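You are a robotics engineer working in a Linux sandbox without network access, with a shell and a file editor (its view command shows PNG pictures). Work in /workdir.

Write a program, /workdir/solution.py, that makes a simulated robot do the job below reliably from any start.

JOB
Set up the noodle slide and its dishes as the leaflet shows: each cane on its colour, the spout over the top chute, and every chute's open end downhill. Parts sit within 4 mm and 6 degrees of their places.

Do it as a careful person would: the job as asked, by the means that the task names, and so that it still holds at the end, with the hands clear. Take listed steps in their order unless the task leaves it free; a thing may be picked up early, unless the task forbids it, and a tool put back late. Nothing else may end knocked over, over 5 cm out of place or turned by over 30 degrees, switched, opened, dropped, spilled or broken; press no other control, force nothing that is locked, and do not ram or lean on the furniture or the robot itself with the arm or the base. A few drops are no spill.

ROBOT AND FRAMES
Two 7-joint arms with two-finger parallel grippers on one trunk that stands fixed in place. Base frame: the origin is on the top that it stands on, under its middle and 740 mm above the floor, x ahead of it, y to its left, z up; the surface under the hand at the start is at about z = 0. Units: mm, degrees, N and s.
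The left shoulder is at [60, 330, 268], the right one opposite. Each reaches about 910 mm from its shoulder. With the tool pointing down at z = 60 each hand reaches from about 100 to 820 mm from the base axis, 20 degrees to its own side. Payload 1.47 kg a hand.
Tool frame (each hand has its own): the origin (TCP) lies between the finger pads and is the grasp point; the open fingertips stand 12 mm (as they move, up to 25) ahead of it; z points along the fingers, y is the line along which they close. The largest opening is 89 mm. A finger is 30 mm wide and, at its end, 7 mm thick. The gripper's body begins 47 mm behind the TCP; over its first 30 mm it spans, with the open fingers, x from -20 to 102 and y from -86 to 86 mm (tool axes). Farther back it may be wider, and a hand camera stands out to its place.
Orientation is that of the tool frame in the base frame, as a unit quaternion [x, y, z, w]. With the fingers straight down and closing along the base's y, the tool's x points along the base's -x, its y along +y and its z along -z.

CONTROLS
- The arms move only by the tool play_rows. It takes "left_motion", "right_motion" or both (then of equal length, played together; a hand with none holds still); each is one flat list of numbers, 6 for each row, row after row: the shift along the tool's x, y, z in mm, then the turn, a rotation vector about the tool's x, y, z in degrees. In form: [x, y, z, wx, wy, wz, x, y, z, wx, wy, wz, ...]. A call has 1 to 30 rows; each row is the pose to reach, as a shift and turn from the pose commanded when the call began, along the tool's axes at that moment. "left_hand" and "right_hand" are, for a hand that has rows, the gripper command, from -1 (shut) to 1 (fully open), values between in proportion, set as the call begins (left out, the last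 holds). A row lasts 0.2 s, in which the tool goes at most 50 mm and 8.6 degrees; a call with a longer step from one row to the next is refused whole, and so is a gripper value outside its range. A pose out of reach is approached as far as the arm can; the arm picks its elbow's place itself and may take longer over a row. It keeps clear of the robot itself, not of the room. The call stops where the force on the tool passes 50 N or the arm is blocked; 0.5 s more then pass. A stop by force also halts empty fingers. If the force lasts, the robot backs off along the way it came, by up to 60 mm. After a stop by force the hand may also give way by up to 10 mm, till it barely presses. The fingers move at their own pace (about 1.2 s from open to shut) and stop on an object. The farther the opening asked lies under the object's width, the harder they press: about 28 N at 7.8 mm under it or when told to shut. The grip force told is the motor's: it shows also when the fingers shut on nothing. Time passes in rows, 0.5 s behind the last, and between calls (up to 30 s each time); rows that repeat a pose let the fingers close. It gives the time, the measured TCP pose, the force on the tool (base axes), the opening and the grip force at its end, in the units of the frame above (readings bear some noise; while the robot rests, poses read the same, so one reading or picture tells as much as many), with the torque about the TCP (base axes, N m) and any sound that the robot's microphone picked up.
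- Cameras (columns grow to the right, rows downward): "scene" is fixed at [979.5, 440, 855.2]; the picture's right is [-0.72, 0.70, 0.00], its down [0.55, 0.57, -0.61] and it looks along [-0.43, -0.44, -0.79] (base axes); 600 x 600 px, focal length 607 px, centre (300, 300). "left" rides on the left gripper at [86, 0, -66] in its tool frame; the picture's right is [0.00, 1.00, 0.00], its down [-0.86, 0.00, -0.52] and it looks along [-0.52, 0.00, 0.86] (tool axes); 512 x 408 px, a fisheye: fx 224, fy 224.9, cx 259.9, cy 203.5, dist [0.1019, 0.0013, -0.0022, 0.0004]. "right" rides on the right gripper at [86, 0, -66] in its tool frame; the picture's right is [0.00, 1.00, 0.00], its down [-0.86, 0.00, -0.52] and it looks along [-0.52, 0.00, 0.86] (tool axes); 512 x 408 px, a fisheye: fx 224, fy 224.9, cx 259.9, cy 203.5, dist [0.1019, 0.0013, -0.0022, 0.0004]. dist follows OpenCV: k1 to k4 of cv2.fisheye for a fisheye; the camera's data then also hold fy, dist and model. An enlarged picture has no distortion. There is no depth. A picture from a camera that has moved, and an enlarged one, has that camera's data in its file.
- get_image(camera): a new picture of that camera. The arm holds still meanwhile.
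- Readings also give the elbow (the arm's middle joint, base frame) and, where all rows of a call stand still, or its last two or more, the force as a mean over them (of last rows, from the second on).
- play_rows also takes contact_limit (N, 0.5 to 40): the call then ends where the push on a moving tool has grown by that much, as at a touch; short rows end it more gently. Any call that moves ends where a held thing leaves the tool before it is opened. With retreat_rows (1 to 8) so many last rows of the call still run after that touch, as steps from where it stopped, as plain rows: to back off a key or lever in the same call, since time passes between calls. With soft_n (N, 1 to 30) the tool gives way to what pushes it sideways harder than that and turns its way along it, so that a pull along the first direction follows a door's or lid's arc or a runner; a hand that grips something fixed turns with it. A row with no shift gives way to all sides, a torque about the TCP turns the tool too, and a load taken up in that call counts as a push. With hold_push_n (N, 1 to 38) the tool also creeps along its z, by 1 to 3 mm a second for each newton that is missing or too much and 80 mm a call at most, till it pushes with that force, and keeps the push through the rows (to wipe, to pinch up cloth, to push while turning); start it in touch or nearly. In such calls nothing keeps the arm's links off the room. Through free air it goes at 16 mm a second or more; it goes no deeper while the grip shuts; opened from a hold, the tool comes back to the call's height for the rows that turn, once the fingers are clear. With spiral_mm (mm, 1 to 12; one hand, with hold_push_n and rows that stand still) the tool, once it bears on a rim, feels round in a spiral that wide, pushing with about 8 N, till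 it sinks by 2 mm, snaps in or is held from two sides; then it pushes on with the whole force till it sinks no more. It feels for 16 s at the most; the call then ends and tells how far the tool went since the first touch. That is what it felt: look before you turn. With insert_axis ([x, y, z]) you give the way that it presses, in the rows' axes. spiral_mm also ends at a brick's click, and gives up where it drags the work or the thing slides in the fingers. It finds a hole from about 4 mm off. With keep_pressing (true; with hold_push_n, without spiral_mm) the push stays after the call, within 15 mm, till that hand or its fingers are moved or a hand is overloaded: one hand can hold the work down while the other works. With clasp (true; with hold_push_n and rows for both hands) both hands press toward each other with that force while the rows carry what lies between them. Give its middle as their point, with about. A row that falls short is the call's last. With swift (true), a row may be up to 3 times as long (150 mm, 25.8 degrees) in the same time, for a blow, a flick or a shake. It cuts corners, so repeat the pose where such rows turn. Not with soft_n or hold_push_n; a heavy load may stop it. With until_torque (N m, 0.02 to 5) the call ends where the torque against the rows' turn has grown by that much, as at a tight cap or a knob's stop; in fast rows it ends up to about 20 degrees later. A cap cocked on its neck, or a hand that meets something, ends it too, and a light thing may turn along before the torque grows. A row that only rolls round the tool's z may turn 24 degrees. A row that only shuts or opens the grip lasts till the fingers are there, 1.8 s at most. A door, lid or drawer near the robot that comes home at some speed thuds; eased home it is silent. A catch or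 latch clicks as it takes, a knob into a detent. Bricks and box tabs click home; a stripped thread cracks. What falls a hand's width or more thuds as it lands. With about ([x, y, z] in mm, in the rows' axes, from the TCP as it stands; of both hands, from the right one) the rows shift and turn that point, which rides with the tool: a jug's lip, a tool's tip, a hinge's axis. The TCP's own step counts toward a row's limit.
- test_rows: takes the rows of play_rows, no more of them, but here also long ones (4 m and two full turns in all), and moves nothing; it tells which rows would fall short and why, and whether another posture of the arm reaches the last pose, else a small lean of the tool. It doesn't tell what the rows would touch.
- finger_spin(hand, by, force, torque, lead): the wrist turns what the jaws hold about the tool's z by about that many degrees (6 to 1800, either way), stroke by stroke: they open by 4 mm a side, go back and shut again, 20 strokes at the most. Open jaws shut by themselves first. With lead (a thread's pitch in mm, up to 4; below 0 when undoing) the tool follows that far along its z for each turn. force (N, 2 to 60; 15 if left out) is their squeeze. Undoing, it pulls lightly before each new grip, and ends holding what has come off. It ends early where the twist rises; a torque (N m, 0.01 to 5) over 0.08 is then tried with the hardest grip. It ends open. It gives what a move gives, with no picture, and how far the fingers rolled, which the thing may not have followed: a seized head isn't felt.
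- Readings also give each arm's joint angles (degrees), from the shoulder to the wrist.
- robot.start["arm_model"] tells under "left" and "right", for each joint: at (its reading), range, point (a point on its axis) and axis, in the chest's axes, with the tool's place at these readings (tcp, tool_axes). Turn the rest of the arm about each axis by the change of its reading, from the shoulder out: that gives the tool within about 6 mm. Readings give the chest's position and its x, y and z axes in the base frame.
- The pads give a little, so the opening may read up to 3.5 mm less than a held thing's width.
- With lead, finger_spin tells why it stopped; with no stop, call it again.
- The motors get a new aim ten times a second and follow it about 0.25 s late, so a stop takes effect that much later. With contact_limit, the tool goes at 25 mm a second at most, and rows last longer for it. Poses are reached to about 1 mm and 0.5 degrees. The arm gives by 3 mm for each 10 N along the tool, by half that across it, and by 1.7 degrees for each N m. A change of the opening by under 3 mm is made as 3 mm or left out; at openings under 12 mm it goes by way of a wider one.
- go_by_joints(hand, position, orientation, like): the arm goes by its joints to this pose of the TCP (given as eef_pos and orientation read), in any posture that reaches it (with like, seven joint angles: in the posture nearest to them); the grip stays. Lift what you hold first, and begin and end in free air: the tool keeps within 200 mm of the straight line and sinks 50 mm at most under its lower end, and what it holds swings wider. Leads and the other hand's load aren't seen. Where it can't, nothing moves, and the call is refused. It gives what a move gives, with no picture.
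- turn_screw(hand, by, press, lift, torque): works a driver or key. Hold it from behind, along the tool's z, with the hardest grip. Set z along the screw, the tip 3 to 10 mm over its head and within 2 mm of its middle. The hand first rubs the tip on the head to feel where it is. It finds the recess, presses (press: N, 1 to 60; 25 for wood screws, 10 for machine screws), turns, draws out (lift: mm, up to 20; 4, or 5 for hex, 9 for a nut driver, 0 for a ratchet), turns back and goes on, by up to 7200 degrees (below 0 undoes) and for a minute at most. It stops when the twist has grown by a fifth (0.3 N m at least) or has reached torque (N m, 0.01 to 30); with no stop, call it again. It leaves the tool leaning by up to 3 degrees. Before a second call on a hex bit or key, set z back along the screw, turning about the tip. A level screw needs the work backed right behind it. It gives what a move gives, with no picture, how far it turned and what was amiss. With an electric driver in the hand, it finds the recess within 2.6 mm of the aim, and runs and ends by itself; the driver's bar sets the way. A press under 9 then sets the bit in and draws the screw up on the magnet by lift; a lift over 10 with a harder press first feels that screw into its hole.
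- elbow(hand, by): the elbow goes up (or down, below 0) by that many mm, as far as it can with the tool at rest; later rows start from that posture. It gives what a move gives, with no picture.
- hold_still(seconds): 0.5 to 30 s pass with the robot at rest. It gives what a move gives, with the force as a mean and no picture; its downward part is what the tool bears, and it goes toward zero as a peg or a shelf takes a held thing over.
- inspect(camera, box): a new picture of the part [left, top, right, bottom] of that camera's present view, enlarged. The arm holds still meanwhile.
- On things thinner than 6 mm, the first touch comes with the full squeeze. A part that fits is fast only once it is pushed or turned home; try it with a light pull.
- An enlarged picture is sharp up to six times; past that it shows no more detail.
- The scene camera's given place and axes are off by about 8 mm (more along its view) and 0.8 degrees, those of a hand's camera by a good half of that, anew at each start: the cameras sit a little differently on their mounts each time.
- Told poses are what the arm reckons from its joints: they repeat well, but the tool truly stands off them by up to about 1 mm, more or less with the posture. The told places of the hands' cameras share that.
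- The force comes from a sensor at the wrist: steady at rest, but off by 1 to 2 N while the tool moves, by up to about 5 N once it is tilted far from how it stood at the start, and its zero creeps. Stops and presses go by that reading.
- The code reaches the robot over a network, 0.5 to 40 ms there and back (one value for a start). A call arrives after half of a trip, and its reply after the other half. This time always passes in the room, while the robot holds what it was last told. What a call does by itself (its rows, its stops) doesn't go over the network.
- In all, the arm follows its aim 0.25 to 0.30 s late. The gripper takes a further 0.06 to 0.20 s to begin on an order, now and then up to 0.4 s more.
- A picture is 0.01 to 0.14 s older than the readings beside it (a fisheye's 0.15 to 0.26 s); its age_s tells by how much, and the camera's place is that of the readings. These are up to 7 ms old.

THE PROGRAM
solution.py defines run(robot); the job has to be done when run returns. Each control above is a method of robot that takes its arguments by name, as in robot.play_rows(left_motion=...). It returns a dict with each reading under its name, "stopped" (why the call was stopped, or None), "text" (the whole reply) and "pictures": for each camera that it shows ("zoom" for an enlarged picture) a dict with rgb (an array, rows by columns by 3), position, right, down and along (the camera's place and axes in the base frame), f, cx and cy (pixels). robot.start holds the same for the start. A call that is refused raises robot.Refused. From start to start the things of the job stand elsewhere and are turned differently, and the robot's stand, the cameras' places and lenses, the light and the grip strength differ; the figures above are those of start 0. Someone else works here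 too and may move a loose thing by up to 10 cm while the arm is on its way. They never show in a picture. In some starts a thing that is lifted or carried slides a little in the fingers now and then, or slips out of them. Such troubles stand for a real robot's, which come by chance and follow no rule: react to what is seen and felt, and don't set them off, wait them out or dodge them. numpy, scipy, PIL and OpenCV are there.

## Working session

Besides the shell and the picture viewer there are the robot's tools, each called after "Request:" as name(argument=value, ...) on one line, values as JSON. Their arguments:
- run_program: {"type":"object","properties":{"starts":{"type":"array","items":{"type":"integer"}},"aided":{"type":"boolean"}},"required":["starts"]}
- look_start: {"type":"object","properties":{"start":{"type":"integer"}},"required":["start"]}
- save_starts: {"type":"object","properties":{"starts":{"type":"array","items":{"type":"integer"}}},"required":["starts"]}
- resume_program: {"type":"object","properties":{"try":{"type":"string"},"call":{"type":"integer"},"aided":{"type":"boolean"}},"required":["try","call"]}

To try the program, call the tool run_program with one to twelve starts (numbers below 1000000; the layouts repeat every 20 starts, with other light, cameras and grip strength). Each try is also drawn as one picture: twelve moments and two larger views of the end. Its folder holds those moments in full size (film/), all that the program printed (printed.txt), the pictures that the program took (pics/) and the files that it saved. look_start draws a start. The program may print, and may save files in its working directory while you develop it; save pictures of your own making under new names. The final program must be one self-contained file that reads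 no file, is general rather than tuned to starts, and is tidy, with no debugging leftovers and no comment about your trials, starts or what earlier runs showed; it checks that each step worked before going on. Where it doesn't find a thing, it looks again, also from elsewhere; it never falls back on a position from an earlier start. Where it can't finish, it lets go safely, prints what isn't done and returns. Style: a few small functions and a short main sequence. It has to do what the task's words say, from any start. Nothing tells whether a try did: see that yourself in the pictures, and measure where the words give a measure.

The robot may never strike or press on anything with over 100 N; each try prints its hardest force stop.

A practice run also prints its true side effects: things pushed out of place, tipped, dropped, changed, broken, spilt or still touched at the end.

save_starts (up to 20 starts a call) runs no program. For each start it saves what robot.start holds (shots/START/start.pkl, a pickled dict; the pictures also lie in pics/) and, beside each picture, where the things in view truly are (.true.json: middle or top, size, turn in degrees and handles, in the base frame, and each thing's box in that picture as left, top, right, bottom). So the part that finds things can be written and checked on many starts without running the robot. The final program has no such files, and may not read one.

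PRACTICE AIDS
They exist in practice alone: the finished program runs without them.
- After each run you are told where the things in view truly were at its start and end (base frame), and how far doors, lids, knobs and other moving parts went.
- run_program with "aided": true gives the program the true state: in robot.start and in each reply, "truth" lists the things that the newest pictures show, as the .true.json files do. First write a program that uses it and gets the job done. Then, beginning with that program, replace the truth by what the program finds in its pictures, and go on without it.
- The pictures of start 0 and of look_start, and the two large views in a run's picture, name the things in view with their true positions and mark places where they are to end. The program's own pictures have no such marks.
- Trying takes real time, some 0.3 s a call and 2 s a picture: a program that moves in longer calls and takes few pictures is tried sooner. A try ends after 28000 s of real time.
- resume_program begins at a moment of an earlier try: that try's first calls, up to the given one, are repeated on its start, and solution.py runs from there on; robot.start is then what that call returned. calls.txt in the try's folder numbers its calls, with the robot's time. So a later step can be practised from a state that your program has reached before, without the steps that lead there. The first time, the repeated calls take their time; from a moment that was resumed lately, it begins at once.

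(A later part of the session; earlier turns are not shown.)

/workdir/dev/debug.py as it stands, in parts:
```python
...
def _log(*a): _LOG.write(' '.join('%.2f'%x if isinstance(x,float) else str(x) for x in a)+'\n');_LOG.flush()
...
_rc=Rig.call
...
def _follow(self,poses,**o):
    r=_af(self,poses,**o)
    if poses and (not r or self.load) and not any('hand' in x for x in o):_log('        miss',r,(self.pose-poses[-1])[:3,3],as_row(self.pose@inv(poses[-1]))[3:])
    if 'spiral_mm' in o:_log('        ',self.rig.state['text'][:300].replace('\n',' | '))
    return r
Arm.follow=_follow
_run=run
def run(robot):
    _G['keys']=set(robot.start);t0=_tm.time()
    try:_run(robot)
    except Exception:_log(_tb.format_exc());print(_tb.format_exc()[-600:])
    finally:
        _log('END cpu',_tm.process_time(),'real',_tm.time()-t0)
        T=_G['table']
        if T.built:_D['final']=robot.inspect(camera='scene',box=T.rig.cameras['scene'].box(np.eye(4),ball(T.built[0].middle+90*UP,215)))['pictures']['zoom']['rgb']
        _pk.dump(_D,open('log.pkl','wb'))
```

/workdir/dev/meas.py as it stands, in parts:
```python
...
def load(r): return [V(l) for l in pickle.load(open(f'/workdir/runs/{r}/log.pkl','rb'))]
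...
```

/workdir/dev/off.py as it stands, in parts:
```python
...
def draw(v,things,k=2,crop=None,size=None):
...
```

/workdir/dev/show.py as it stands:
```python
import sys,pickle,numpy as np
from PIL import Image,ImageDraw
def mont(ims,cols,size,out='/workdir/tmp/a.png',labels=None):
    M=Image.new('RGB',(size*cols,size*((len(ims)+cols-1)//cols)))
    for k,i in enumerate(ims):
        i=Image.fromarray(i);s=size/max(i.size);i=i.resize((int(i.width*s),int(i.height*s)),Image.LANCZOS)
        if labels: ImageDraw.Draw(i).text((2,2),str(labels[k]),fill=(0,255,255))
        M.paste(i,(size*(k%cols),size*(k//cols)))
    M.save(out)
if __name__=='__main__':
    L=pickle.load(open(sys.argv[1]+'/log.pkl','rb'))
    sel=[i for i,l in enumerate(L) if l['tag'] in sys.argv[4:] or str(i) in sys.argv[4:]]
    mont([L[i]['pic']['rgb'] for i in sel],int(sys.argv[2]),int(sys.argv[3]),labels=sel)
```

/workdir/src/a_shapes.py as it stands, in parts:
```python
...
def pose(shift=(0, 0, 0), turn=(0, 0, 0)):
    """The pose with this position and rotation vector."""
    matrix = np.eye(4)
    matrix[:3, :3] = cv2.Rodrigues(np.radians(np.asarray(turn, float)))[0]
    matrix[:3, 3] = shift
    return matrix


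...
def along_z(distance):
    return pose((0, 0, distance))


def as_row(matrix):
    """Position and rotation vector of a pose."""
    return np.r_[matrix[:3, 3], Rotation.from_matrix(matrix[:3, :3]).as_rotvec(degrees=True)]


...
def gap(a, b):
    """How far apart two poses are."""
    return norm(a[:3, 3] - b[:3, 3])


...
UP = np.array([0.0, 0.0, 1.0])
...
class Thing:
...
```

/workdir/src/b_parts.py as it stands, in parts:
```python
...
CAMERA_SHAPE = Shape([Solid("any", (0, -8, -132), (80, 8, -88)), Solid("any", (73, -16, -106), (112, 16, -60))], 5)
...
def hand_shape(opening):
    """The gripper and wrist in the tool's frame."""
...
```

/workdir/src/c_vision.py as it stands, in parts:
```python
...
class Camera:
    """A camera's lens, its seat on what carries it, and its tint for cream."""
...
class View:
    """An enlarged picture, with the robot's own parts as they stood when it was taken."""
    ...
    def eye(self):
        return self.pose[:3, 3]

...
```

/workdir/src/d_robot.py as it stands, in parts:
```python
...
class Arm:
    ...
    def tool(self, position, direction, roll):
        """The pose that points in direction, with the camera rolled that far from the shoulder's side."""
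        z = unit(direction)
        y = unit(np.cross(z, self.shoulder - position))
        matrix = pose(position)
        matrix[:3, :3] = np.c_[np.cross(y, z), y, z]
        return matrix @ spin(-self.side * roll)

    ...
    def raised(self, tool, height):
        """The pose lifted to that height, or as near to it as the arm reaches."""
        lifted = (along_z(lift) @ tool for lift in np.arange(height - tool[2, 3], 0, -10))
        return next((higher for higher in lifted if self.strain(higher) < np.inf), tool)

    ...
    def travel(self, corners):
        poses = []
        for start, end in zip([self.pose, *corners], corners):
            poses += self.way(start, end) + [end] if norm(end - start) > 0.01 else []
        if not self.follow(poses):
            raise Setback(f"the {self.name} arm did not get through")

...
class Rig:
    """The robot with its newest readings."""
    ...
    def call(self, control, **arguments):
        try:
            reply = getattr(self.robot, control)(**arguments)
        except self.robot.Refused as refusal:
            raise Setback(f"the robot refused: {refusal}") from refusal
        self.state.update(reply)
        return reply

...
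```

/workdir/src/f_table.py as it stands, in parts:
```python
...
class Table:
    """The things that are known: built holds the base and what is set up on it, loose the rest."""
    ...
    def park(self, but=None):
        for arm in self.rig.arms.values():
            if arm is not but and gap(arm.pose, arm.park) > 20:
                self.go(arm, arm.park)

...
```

```bash
cd /workdir && sed -E 's/ +/ /g; s/\[ /[/g; s/F \[[^]]*\]//' runs/008_start1/log.txt | cut -c1-200 | head -48
```

```text
>> survey s0 call None 
 . 1 3.40 l 14 [330.3 520.4 359.4 -0.2 -0.2 -94.9]  w 88.8 el 517 [23 -40 -38 120 -24 93 -103] left joints allow a turn about the tool's z of=[120.0, -310.0]
 . 2 6.80 r 14 [330. -519.9 360.5 -0.1 -0.2 94.9]  w 88.8 el 494 [35 -47 -43 119 -30 98 -96] right joints allow a turn about the tool's z of=[310.0, -120.0]
 . 5 13.20 l 16 [513.5 -9.1 350.5 -2.8 -3.7 -171.4]  w 88.8 el 524 [56 21 -29 71 15 90 -142] left joints allow a turn about the tool's z of=[30.0, -340.0]
 . 7 17.50 l 18 [577.5 157.6 315.2 11. -39.4 -54.5]  w 88.8 el 561 [44 0 -41 113 51 60 -81] left joints allow a turn about the tool's z of=[90.0, -250.0]
 . 9 19.90 l 8 [621.1 3.4 336.2 11.1 -10.5 -24.2]  w 88.8 el 508 [57 28 -41 72 24 71 -7] left joints allow a turn about the tool's z of=[170.0, -190.0]
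 . 11 23.90 l 16 [328.8 520.1 358.5 0.2 -0.1 -94.8]  w 88.8 el 466 [44 -55 -45 119 -36 103 -89] left joints allow a turn about the tool's z of=[120.0, -310.0]
 . 12 27.70 r 15 [517. -28.5 351.8 -2.5 5.3 168.8]  w 88.8 el 531 [72 20 -53 78 22 89 -148] right joints allow a turn about the tool's z of=[340.0, -30.0]
 . 14 32.00 r 18 [573.9 -190.2 313.8 12.3 38.7 51.2]  w 88.8 el 561 [73 -4 -71 115 46 57 -78] right joints allow a turn about the tool's z of=[250.0, -170.0]
 . 16 34.40 r 8 [618.8 -37.1 334.2 11.6 9.3 21.5]  w 88.8 el 504 [71 32 -64 78 36 74 -14] right joints allow a turn about the tool's z of=[200.0, -170.0]
 = calibrate s1-2 -> None cpu 6.0
 . 18 41.30 r 16 [331. -522.1 359.1 0.1 0.4 95.1]  w 88.8 el 428 [56 -64 -45 116 -43 111 -81] right joints allow a turn about the tool's z of=[300.0, -120.0]
 . 20 44.00 l 10 [427. 295. 316.1 -22.9 -39.4 -92.7]  w 88.8 el 470 [89 -47 -82 108 3 95 -85] left joints allow a turn about the tool's z of=[140.0, -290.0]
 . 22 46.70 l 10 [329.6 520. 360.7 -0.1 0.1 -95. ]  w 88.8 el 470 [44 -54 -45 118 -36 103 -90] left joints allow a turn about the tool's z of=[120.0, -310.0]
 . 23 49.20 r 9 [419.8 -351.6 315.9 -19.5 40.2 82.6]  w 88.8 el 405 [85 -64 -75 106 -10 99 -69] right joints allow a turn about the tool's z of=[290.0, -150.0]
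>> search s3 call 24 [470. -350. 0.] 260 (180, 80, -30) False
 . 26 54.40 r 10 [365.8 -391.9 340.8 6.3 19.7 131.5]  w 88.8 el 371 [67 -76 -46 127 -35 97 -97] right joints allow a turn about the tool's z of=[330.0, -120.0]
 . 28 58.50 r 17 [423.1 -501.7 323.4 21.8 28.3 12.5]  w 88.8 el 426 [45 -62 -63 125 -20 70 -25] right joints allow a turn about the tool's z of=[240.0, -180.0]
 . 30 62.10 r 14 [568.5 -243.8 337.4 -3.2 -27.8 -39.4]  w 88.8 el 528 [50 20 -36 79 -15 94 57] right joints allow a turn about the tool's z of=[160.0, -240.0]
>> search s4 call 31 [470. 270. 0.] 260 (180, 80, -30) False
 . 33 97.50 r 23 [330.6 -521.4 359.4 0.2 0.2 94.9]  w 88.8 el 449 [50 -59 -45 117 -40 106 -85] right joints allow a turn about the tool's z of=[300.0, -120.0]
 . 34 99.90 l 9 [374.2 301.1 345.9 1.5 -14.7 -145.7]  w 88.8 el 452 [69 -58 -44 127 -26 89 -108] left joints allow a turn about the tool's z of=[120.0, -360.0]
 . 36 104.30 l 18 [428.1 428.8 322. 20.2 -32. -22.4]  w 88.8 el 471 [39 -51 -57 133 -3 63 -40] left joints allow a turn about the tool's z of=[180.0, -250.0]
 . 38 108.00 l 15 [566.7 170.9 341.5 -0.7 25.2 31.3]  w 88.8 el 521 [40 22 -17 72 -17 98 57] left joints allow a turn about the tool's z of=[240.0, -120.0]
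>> study s5 call 39 <yellow cane [474.7 214.4 5.5 -0.2 -0.1 -92.6] true-est [0.4 0.7 0.6] tilt 0 yaw 90.0>
 . 40 139.30 l 27 [446.8 372.4 326.5 -6.8 -36.6 -143.5]  w 88.8 el 563 [12 -2 -37 107 30 99 -162] left joints allow a turn about the tool's z of=[10.0, -330.0]
 . 42 142.90 l 14 [567.6 253.6 343. -6.1 -19.5 -48.3]  w 88.8 el 543 [27 13 -33 84 26 92 -56] left joints allow a turn about the tool's z of=[120.0, -240.0]
 = pin_down s6-7 <yellow cane [474.5 214.9 6.4 0.1 0.1 -92.9] true-est [0.4 0.1 -0.4] tilt 0 yaw 90.0> v19,v20,v21 -> 0.78 cpu 0.8
 = study s5-8 <yellow cane [474.5 214.9 6.4 0.1 0.1 -92.9] true-est [0.4 0.1 -0.4] tilt 0 yaw 90.0> -> True cpu 1.3
>> search s9 call 44 [330 -400 0] 220 (120, 20, -100) True
 . 46 146.90 l 11 [329.2 519.6 360.1 -0.1 0.1 -94.8]  w 88.8 el 522 [19 -39 -36 120 -22 92 -105] left joints allow a turn about the tool's z of=[120.0, -360.0]
 . 47 149.20 r 8 [267. -580.7 313.4 7.8 41.4 101. ]  w 88.8 el 327 [46 -82 -64 107 -23 112 -95] right joints allow a turn about the tool's z of=[360.0, -110.0]
 . 49 152.60 r 13 [418.1 -487. 345.9 2.6 19.3 17.2]  w 88.8 el 515 [50 -37 -62 109 -13 89 -25] right joints allow a turn about the tool's z of=[220.0, -200.0]
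 . 51 157.20 r 19 [326.9 -220.4 312. 1.1 -41.7 -86.6]  w 88.8 el 563 [22 -16 24 124 -27 102 132] right joints allow a turn about the tool's z of=[40.0, -310.0]
>> study s10 call 52 <spout [285.9 -287.1 18.6 -44.1 -36.5 130.9] >
 . 53 177.00 r 30 [445.5 -305.2 316.3 -37.9 3.8 77.4]  w 88.8 el 530 [1 18 -1 81 5 122 -73] right joints allow a turn about the tool's z of=[260.0, -100.0]
 . 54 179.60 r 10 [480.6 -330.8 317.3 -41.8 16.5 119.4]  w 88.8 el 481 [-13 34 8 61 12 133 -131] right joints allow a turn about the tool's z of=[340.0, -50.0]
 . 56 184.60 r 21 [201.9 -563.3 341.1 24.1 34.5 -12.1]  w 88.8 el 560 [-50 -19 -30 121 24 107 -73] right joints allow a turn about the tool's z of=[250.0, -190.0]
 . 58 191.70 r 30 [-22.5 -209.7 392.3 36.1 7.5 92.9]  w 88.8 el 200 [-41 -112 -16 123 22 140 -107] right joints allow a turn about the tool's z of=[50.0, -80.0]
 . 59 192.70 r 2 [-24.7 -210.7 358.8 36. 7.7 93.6]  w 88.8 el 184 [-51 -115 -24 127 19 145 -117] right joints allow a turn about the tool's z of=[30.0, -50.0]
!! study the right hand has no clear way
!! search the right hand has no clear way
!! survey the right hand has no clear way
>> survey s11 call 60 
 . 61 197.70 r 21 [329.8 -520.1 360.1 -0.2 -0. 94.9]  w 88.8 el 550 [-48 -28 10 121 4 86 -135] right joints allow a turn about the tool's z of=[360.0, -50.0]
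 . 64 204.20 l 16 [510.9 -20. 350.6 -2.7 -3.3 -172.5]  w 88.8 el 522 [52 21 -23 70 12 90 -141] left joints allow a turn about the tool's z of=[30.0, -330.0]
 . 66 208.50 l 18 [575. 147.9 315.1 10.8 -39.5 -55.3]  w 88.8 el 561 [39 0 -34 113 51 59 -80] left joints allow a turn about the tool's z of=[90.0, -250.0]
 . 68 210.80 l 8 [618.5 -6.2 335.2 11.2 -10.8 -24.9]  w 88.8 el 510 [54 26 -34 72 21 70 -5] left joints allow a turn about the tool's z of=[180.0, -190.0]
```

```bash
cd /workdir && cat >> dev/off.py <<'E'
class Run:
    def __init__(s,name):
        s.D=pickle.load(open(f'/workdir/runs/{name}/log.pkl','rb'));s.S=pickle.load(open('/workdir/shots/0/start.pkl','rb'))
    def at(s,i,views=None):
        sn=s.D['snaps'][i];s.cams={}
        for k,(m,cr,seat) in sn['cams'].items():
            c=s.cams[k]=Camera(s.S['pictures'][k],np.eye(4));c.mount.pose=m;c.cream=cr;c.seat=seat
        s.built,s.loose,s.args=[[Thing(*x) for x in sn[k]] for k in('built','loose','args')];s.things=s.built+s.loose
        s.views=[s.view(n,p) for n,p in sn['views']] if views is None else [s.view(n) for n in views]
        return s
    def view(s,n,p=None):
        d=s.D['views'][n];pic={**d['pic'],'rgb':cv2.imdecode(d['pic']['rgb'],1)}
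        v=View(pic,s.cams[d['cam']],[Thing(k,q,hand_shape(round(o)) if k=='hand' else CAMERA_SHAPE) for k,q,o in d['parts']]);v.n=n;v.rgb=pic['rgb'];v.cam=d['cam']
        if p is not None:v.offset.pose=inv(v.pose)@p
        return v
    def table(s):
        class R: start=s.S
        T=Table(Rig(R));T.built,T.loose=list(s.built),list(s.loose);T.rig.cameras=s.cams;return T
E
cat > dev/snap.py <<'E'
from off import *
# snap.py run cols size snap[:views,..] ...
r=Run(sys.argv[1]);ims=[];lab=[]
for a in sys.argv[4:]:
    if '_' in a: r=Run(a);continue
    if a=='f': ims.append(r.D['final']);lab.append(a);continue
    i,_,vs=a.partition(':');r.at(int(i),[int(x) for x in vs.split(',')] if vs else None)
    T=r.args+[t for t in r.things if all(t.kind!=x.kind or gap(t.pose,x.pose)>15 for x in r.args)]
    for v in r.views: ims.append(draw(v,T,int(sys.argv[3])/v.size[0]));lab.append(f's{i} v{v.n}')
mont(ims,int(sys.argv[2]),int(sys.argv[3]),labels=lab)
E
cat > lg <<'E'
#!/bin/bash
sed -E 's/ +/ /g; s/\[ /[/g; s/ \]/]/g; s/(left|right) joints allow.*//; s/\. /  /g; s/\.\]/]/g; s/ +/ /g' /workdir/runs/$1/log.txt
E
chmod +x lg; ./lg 008_start0 | grep -A12 "call 122 cup" | cut -c1-170 | tail -9;  ./lg 008_start0 | grep -E "^ (12[9]|13[0-3]) "; ./lg 008_start1 | grep -B3 -m2 "miss False"; sed -n 125,135p runs/008_start0/calls.txt | cut -c1-200; ./py dev/snap.py 008_start1 4 400 9:11,12,13,14,15,16,17,18
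```

```text
 126 286.60 r 1 right_hand [544.3 -234.2 300.4 0.2 -0.6 104.5] F [-0.2 -0.2 -0.3] w 68.0 el 558 [-33 3 46 101 -3 75 -90] left_mean force=[0.16, -0.18, 0.2] right_mean for
 127 288.40 r 6 [544.5 -232.3 94.8 -0 0 104.5] F [-0.2 -0.3 -0.3] w 68.0 el 529 [-30 20 43 121 -19 45 -79] 
 = pin_down s47-48 <cup [544.7 -236 5.8 -0 0.3 -88] true-est [0.3 0.9 0.4] tilt 0 yaw 90.0> v53,v54 3 -> 0.82 cpu 0.6
 130 290.10 r 2 [544.9 -235.9 93.5 0.2 0 105.1] F [-0.4 -0.1 -0.2] w 68.0 el 529 [-30 20 43 121 -19 45 -80] 
 131 292.80 r 11 contact_limit [544.3 -235.9 46.3 -0.1 -0.3 104.8] F [-0.3 -0.2 -0.3] w 68.0 el 512 [-26 26 38 121 -26 40 -75] 
 132 294.60 r 1 right_hand [544.2 -235.9 46.3 -0.1 -0.3 104.5] F [-0.4 -0.2 -0.2] w 0.0 el 512 [-26 26 38 121 -26 40 -74] left_mean force=[0.2, -0.24, 0.19] right_mean fo
 133 296.30 r 1 right_hand [544.2 -236 46.2 -0.1 -0.3 104.5] F [-0.4 -0.3 -0.2] w 67.7 el 512 [-26 26 38 121 -26 40 -74] left_mean force=[0.2, -0.22, 0.16] right_mean for
 134 298.10 r 6 [544.8 -235.5 94.6 -0.1 -0.3 104.5] F [-0.5 -0.1 -0.5] w 67.7 el 529 [-30 20 43 120 -19 45 -79] 
!! try_step the fingers did not get hold of it
 130 290.10 r 2 [544.9 -235.9 93.5 0.2 0 105.1] F [-0.4 -0.1 -0.2] w 68.0 el 529 [-30 20 43 121 -19 45 -80] 
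 131 292.80 r 11 contact_limit [544.3 -235.9 46.3 -0.1 -0.3 104.8] F [-0.3 -0.2 -0.3] w 68.0 el 512 [-26 26 38 121 -26 40 -75] 
 132 294.60 r 1 right_hand [544.2 -235.9 46.3 -0.1 -0.3 104.5] F [-0.4 -0.2 -0.2] w 0.0 el 512 [-26 26 38 121 -26 40 -74] left_mean force=[0.2, -0.24, 0.19] right_mean force=[-0.38, -0.16, -0.2] 
 133 296.30 r 1 right_hand [544.2 -236 46.2 -0.1 -0.3 104.5] F [-0.4 -0.3 -0.2] w 67.7 el 512 [-26 26 38 121 -26 40 -74] left_mean force=[0.2, -0.22, 0.16] right_mean force=[-0.4, -0.16, -0.21] 
 113 368.90 r 10 [481.7 -328.9 317.8 -41.9 16.5 119.7] F [-0.6 -0.3 0.6] w 88.8 el 389 [-45 66 92 59 -22 138 -88] 
 115 373.90 r 21 [202.5 -563.3 342.5 23.9 34.4 -11.8] F [0.4 -0.3 0.7] w 88.8 el 382 [-166 72 120 123 -10 99 -22] 
 117 379.20 r 30 [37 -304.8 461.6 33.7 15.2 66.6] F [0.3 -0.6 0.4] w 88.8 el 259 [-175 101 175 125 9 117 -47] right hand out of reach, approached as far as the arm can=row 21 (row 21: joint 1, 3 at its end (1 is at the shoulder); short by 4.0 mm and 1.0 degrees) 
 miss False [61.1 -95.7 102.7] [27 8.7 -21.8]
--
 170 563.90 r 10 [479.5 -327.9 317.8 -42 16.4 119.7] F [-0.5 -0.2 0.4] w 88.8 el 390 [-45 65 92 60 -22 137 -88] 
 172 568.90 r 21 [204 -561 340.4 24.2 34.6 -11.6] F [0.3 -0.4 0.7] w 88.8 el 378 [-166 73 119 123 -10 98 -22] 
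 174 574.30 r 30 [38.5 -305 460.8 33.9 15.4 66.7] F [0.5 -0.7 0.3] w 88.8 el 257 [-175 102 175 126 9 117 -47] right hand out of reach, approached as far as the arm can=row 21 (row 21: joint 1, 3 at its end (1 is at the shoulder); short by 3.0 mm and 1.0 degrees) 
 miss False [60.4 -95.6 102.5] [26.7 8.6 -20.8]
125 285.5 s play_rows
126 286.6 s play_rows
127 288.4 s play_rows
128 288.4 s inspect
129 288.4 s inspect
130 290.1 s play_rows
131 292.8 s play_rows
132 294.6 s play_rows
133 296.3 s play_rows
134 298.1 s play_rows
135 298.1 s inspect
```

View /workdir/tmp/a.png

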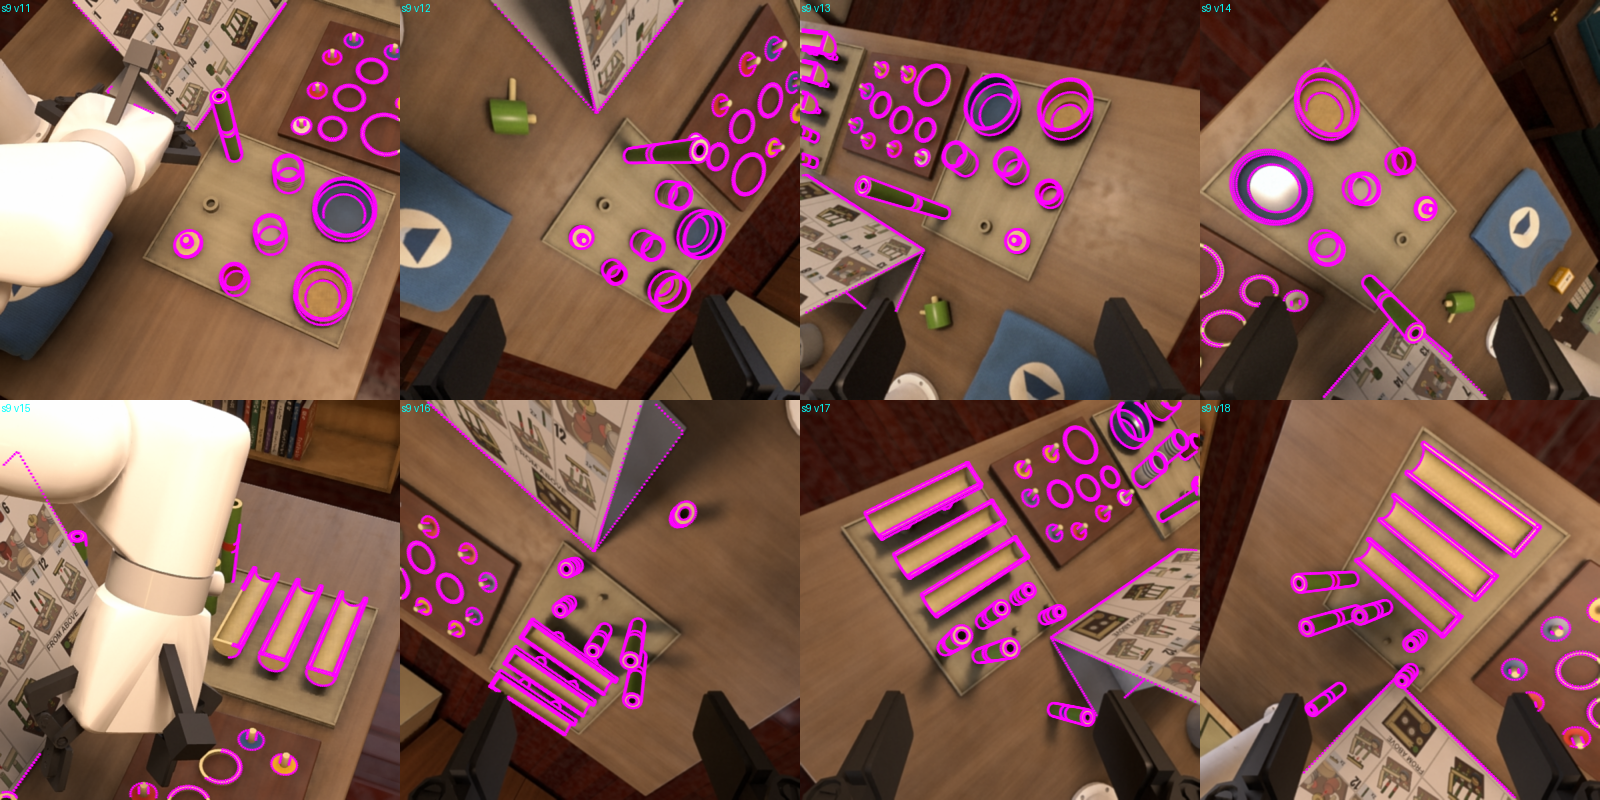

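```bash
cd /workdir && cat > dev/e5.py <<'E'

def run(robot):
    rig=Rig(robot);a=rig.arms['right'];np.set_printoptions(precision=2)
    a.travel([a.raised(a.pose,360),a.park])
    q=Rotation.from_matrix(a.park[:3,:3]).as_quat().tolist()
    r=rig.call('go_by_joints',hand='right',position=a.park[:3,3].tolist(),orientation=q,like=[-35,-20,0,120,0,80,-130]);_log(r['text'][-300:])
    T=a.tool(np.array([560,-60,120.]),-UP,150)
    a.travel([along_z(200)@T,T]);C=[a.pose]
    def mv(d,n=1,hold=1,**o):
        B=pose(d)@T;A=C[0]
        rows=[as_row(inv(A)@B)*k for k in list(np.arange(1,n+1)/n)+[1]*hold]
        _rc(rig,'play_rows',right_motion=np.ravel(rows).tolist(),**o);C[0]=B
        _log(d,n,hold,(a.pose-B)[:3,3],as_row(a.pose@inv(B))[3:])
    mv((0,0,0));mv((0,0,0));mv((0,0,0),1,10)
    for x in(.3,.6,.9,1.2,2,3,2.7,2.4,2.1,1.8,1,0):mv((x,0,0))
    for x in(.4,.8,1.2,2,1.6,1.2,.8,0):mv((0,x,0))
    for _ in range(2):
        mv((0,0,20),2);mv((0,0,10));mv((0,0,6));mv((0,0,3));mv((0,0,0),2);mv((0,0,-9),5,contact_limit=5)
    mv((0,0,20),2);mv((0,0,10));mv((1,0,6));mv((1,0,3));mv((0,1,0),2);mv((0,1,-9),5,contact_limit=5)
E
./build dev/e5.py
```

```text
1363 solution.py
```

Request:
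run_program(starts=[0], aided=true)

```text
start 0: the program crashed; ended at 4 s after 1 calls; force stops 0; side effects: none; picture: runs/009_start0/film.png
truly, at the start (base frame, mm): noodle slide base middle [533.0, -40.0, 18.0], turned -7.0 degrees; basin middle [640.0, -245.0, 23.0], turned 107.0 degrees; draining basket middle [602.0, -401.0, 28.0], turned -180.0 degrees; dipping cup middle [545.0, -235.0, 29.0], turned 90.0 degrees; dipping cup middle [501.0, -321.0, 29.0], turned -79.0 degrees; ginger pot middle [495.0, -389.0, 22.0], turned -31.0 degrees; pot lid middle [421.0, -398.0, 20.0], turned -10.0 degrees; yellow banded cane middle [379.0, 249.0, 25.0], turned -75.0 degrees; yellow banded cane middle [483.0, 188.0, 31.0], turned -50.0 degrees; bamboo chute middle [675.0, 275.0, 36.0], turned 90.0 degrees; blue banded cane middle [435.0, 129.0, 48.0], turned -161.0 degrees; blue banded cane middle [475.0, 295.0, 54.0], turned 90.0 degrees; bamboo chute middle [607.0, 275.0, 36.0], turned 90.0 degrees; red banded cane middle [430.0, 335.0, 76.0], turned 90.0 degrees; red banded cane middle [475.0, 375.0, 76.0], turned 90.0 degrees; bamboo chute middle [539.0, 275.0, 36.0], turned 90.0 degrees
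truly, at the end (base frame, mm): noodle slide base middle [533.0, -40.0, 18.0], turned -7.0 degrees; basin middle [640.0, -245.0, 23.0], turned 107.0 degrees; draining basket middle [602.0, -401.0, 28.0], turned -180.0 degrees; dipping cup middle [545.0, -235.0, 29.0], turned 90.0 degrees; dipping cup middle [501.0, -321.0, 29.0], turned -79.0 degrees; ginger pot middle [495.0, -389.0, 22.0], turned -31.0 degrees; pot lid middle [421.0, -398.0, 20.0], turned -10.0 degrees; yellow banded cane middle [379.0, 249.0, 25.0], turned -75.0 degrees; yellow banded cane middle [483.0, 188.0, 31.0], turned -50.0 degrees; bamboo chute middle [675.0, 275.0, 36.0], turned 90.0 degrees; blue banded cane middle [435.0, 129.0, 48.0], turned -161.0 degrees; blue banded cane middle [475.0, 295.0, 54.0], turned 90.0 degrees; bamboo chute middle [607.0, 275.0, 36.0], turned 90.0 degrees; red banded cane middle [430.0, 335.0, 76.0], turned 90.0 degrees; red banded cane middle [475.0, 375.0, 76.0], turned 90.0 degrees; bamboo chute middle [539.0, 275.0, 36.0], turned 90.0 degrees
Traceback (most recent call last):
  File "solution.py", line 1348, in run
    a.travel([a.raised(a.pose,360),a.park])
    ~~~~~~~~^^^^^^^^^^^^^^^^^^^^^^^^^^^^^^^
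  File "solution.py", line 769, in travel
    if not self.follow(poses):
           ~~~~~~~~~~~^^^^^^^
  File "solution.py", line 1330, in _follow
    r=_af(self,poses,**o)
  File "solution.py", line 754, in follow
    reply = self.rig.call("play_rows", **{self.name + "_motion": rows}, **options)
  File "solution.py", line 1325, in _call
    _log('    .',_G['n'],r['t'],h[0],control if control!='play_rows' else len(k[h+'_motion'])//6,*[x for x in k if 'motion' not in x and 'axis' not in x],_row(a.pose),'F',np.array(r[h+'_force']),'w',str(a.opening),'el',round(r[h+'_elbow'][2]),np.int32(r[h+'_joint angles']),r['stopped'] or '',*[f'{x}={r[x]}' for x in r if x not in _G['keys']])
                                                                                                                                                                                                                                                                                                                                            ~~^^^^^^^^
KeyError: 'keys'
```

```bash
cd /workdir && ./lg 009_start0 | cut -c1-200
```

```text
(no output)
```

```bash
cd /workdir && python3 - <<'E'
p='dev/debug.py';s=open(p).read()
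s=s.replace("if x not in _G['keys']]","if x not in self.robot.start and 'allow a turn' not in x and 'mean force' not in x]").replace("_G['keys']=set(robot.start);","")
s=s.replace("    if 'spiral_mm' in o:_log('        ',self.rig.state['text'][:300].replace('\\n',' | '))\n","")
open(p,'w').write(s)
E
./build dev/e5.py
```

```text
1362 solution.py
```

Request:
run_program(starts=[0], aided=true)

```text
start 0: the program ran to its end; ended at 54 s after 44 calls; force stops 0; side effects: none; picture: runs/010_start0/film.png
truly, at the start (base frame, mm): noodle slide base middle [533.0, -40.0, 18.0], turned -7.0 degrees; basin middle [640.0, -245.0, 23.0], turned 107.0 degrees; draining basket middle [602.0, -401.0, 28.0], turned -180.0 degrees; dipping cup middle [545.0, -235.0, 29.0], turned 90.0 degrees; dipping cup middle [501.0, -321.0, 29.0], turned -79.0 degrees; ginger pot middle [495.0, -389.0, 22.0], turned -31.0 degrees; pot lid middle [421.0, -398.0, 20.0], turned -10.0 degrees; yellow banded cane middle [379.0, 249.0, 25.0], turned -75.0 degrees; yellow banded cane middle [483.0, 188.0, 31.0], turned -50.0 degrees; bamboo chute middle [675.0, 275.0, 36.0], turned 90.0 degrees; blue banded cane middle [435.0, 129.0, 48.0], turned -161.0 degrees; blue banded cane middle [475.0, 295.0, 54.0], turned 90.0 degrees; bamboo chute middle [607.0, 275.0, 36.0], turned 90.0 degrees; red banded cane middle [430.0, 335.0, 76.0], turned 90.0 degrees; red banded cane middle [475.0, 375.0, 76.0], turned 90.0 degrees; bamboo chute middle [539.0, 275.0, 36.0], turned 90.0 degrees
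truly, at the end (base frame, mm): noodle slide base middle [533.0, -40.0, 18.0], turned -7.0 degrees; basin middle [640.0, -245.0, 23.0], turned 107.0 degrees; draining basket middle [602.0, -401.0, 28.0], turned -180.0 degrees; dipping cup middle [545.0, -235.0, 29.0], turned 90.0 degrees; dipping cup middle [501.0, -321.0, 29.0], turned -79.0 degrees; ginger pot middle [495.0, -389.0, 22.0], turned -31.0 degrees; pot lid middle [421.0, -398.0, 20.0], turned -10.0 degrees; yellow banded cane middle [379.0, 249.0, 25.0], turned -75.0 degrees; yellow banded cane middle [483.0, 188.0, 31.0], turned -50.0 degrees; bamboo chute middle [675.0, 275.0, 36.0], turned 90.0 degrees; blue banded cane middle [435.0, 129.0, 48.0], turned -161.0 degrees; blue banded cane middle [475.0, 295.0, 54.0], turned 90.0 degrees; bamboo chute middle [607.0, 275.0, 36.0], turned 90.0 degrees; red banded cane middle [430.0, 335.0, 76.0], turned 90.0 degrees; red banded cane middle [475.0, 375.0, 76.0], turned 90.0 degrees; bamboo chute middle [539.0, 275.0, 36.0], turned 90.0 degrees
```

```bash
cd /workdir && ./lg 010_start0 | cut -c1-200
```

```text
 1 3.80 r 16 [329.9 -519.8 360 -0.07 -0.25 94.62] F [-0.1 0.1 0] w 88.7 el 517 [23 -40 -38 120 -24 93 -103] 
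 2 5.60 r go_by_joints hand position orientation like [330.4 -519.8 360 0 -0 95.11] F [-0.2 0.1 0.1] w 88.7 el 551 [-32 -28 -2 121 -1 86 -129] 
, 0.1]
right_wrist_torque: [-0.01, -0.03, 0.0]
right_gripper_width: 88.7
right_gripper_force: 0.1
right_joint angles: [-32.2, -28.3, -2.1, 121.9, -1.0, 86.4, -129.0]
right_elbow: [-18.9, -281.8, 551.1]
chest position: [0.1, -0.1, 268.2]
chest axes: [[1.0, 0.0, 0.0], [0.0, 1.0, 0.0], [0.0, 0.0, 1.0]]
 3 10.20 r 20 [561.6 -60.7 119.6 -0.01 0.26 58.15] F [-0.1 -0.1 0] w 88.7 el 499 [-4 30 38 101 -22 55 -15] 
(0, 0, 0) 1 1 [-0.5 0 0.8] [-0.27 0.24 -0.23]
(0, 0, 0) 1 1 [-0.2 -0.2 0.8] [-0.17 0.3 -0.23]
(0, 0, 0) 1 10 [-0.2 -0.1 0.8] [-0.17 0.3 -0.23]
(0.3, 0, 0) 1 1 [0.1 -1.1 0.9] [-0.17 0.3 -0.23]
(0.6, 0, 0) 1 1 [0.3 -0.3 0.8] [-0.17 0.3 -0.23]
(0.9, 0, 0) 1 1 [0 -0.3 0.8] [-0.17 0.3 -0.23]
(1.2, 0, 0) 1 1 [-0.3 -0.3 0.8] [-0.17 0.3 -0.23]
(2, 0, 0) 1 1 [0.3 -0.3 0.7] [-0.17 0.3 -0.23]
(3, 0, 0) 1 1 [0.3 -1.1 0.4] [-0.17 0.3 -0.23]
(2.7, 0, 0) 1 1 [0.5 -1 0.4] [-0.17 0.3 -0.23]
(2.4, 0, 0) 1 1 [-0.1 -0.1 0.5] [-0.27 0.24 -0.23]
(2.1, 0, 0) 1 1 [0.3 -0.2 0.5] [-0.17 0.3 -0.33]
(1.8, 0, 0) 1 1 [0 -1 0.4] [-0.17 0.3 -0.33]
(1, 0, 0) 1 1 [-0.3 0.1 0.6] [-0.17 0.3 -0.23]
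(0, 0, 0) 1 1 [0 -1 0.5] [-0.17 0.3 -0.23]
(0, 0.4, 0) 1 1 [-0.6 -0.6 0.4] [-0.27 0.24 -0.23]
(0, 0.8, 0) 1 1 [0.1 -0.4 0.4] [-0.27 0.24 -0.33]
(0, 1.2, 0) 1 1 [0.1 -0.8 0.4] [-0.27 0.24 -0.33]
(0, 2, 0) 1 1 [0 -0.1 0.5] [-0.17 0.3 -0.23]
(0, 1.6, 0) 1 1 [0.2 -1.1 0.3] [-0.17 0.3 -0.23]
(0, 1.2, 0) 1 1 [0.2 -0.7 0.3] [-0.17 0.3 -0.23]
(0, 0.8, 0) 1 1 [0.2 -0.3 0.3] [-0.17 0.3 -0.23]
(0, 0, 0) 1 1 [0.1 -1 0.4] [-0.17 0.3 -0.23]
(0, 0, 20) 2 1 [-0.6 -0.2 0.4] [-0.17 0.3 -0.23]
(0, 0, 10) 1 1 [-0.7 -0.7 0.3] [-0.27 0.24 -0.23]
(0, 0, 6) 1 1 [-0.4 -0.6 0.1] [-0.17 0.3 -0.33]
(0, 0, 3) 1 1 [-0.3 -0.4 -0.2] [-0.17 0.3 -0.23]
(0, 0, 0) 2 1 [-0.1 -0.6 0.1] [-0.27 0.24 -0.23]
(0, 0, -9) 5 1 [0 -0.2 0.1] [-0.27 0.24 -0.23]
(0, 0, 20) 2 1 [-0.5 -0.6 0.6] [-0.27 0.24 -0.23]
(0, 0, 10) 1 1 [0.1 -0.2 0.2] [-0.27 0.24 -0.23]
(0, 0, 6) 1 1 [-0.5 -0.5 0.3] [-0.27 0.24 -0.23]
(0, 0, 3) 1 1 [-0.3 -0.4 0.3] [-0.27 0.24 -0.23]
(0, 0, 0) 2 1 [0 -0.3 0.1] [-0.17 0.3 -0.33]
(0, 0, -9) 5 1 [0.1 -0.8 0.8] [-0.17 0.3 -0.33]
(0, 0, 20) 2 1 [-0.1 -0.1 0.5] [-0.27 0.24 -0.23]
(0, 0, 10) 1 1 [-0.2 -0.5 0.3] [-0.27 0.24 -0.23]
(1, 0, 6) 1 1 [0.2 -0.3 0.5] [-0.27 0.24 -0.23]
(1, 0, 3) 1 1 [0.3 -0.5 0.2] [-0.27 0.24 -0.23]
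(0, 1, 0) 2 1 [0.5 -0.7 -0.1] [-0.27 0.24 -0.23]
(0, 1, -9) 5 1 [0.4 -0.2 0.4] [-0.17 0.3 -0.23]
```

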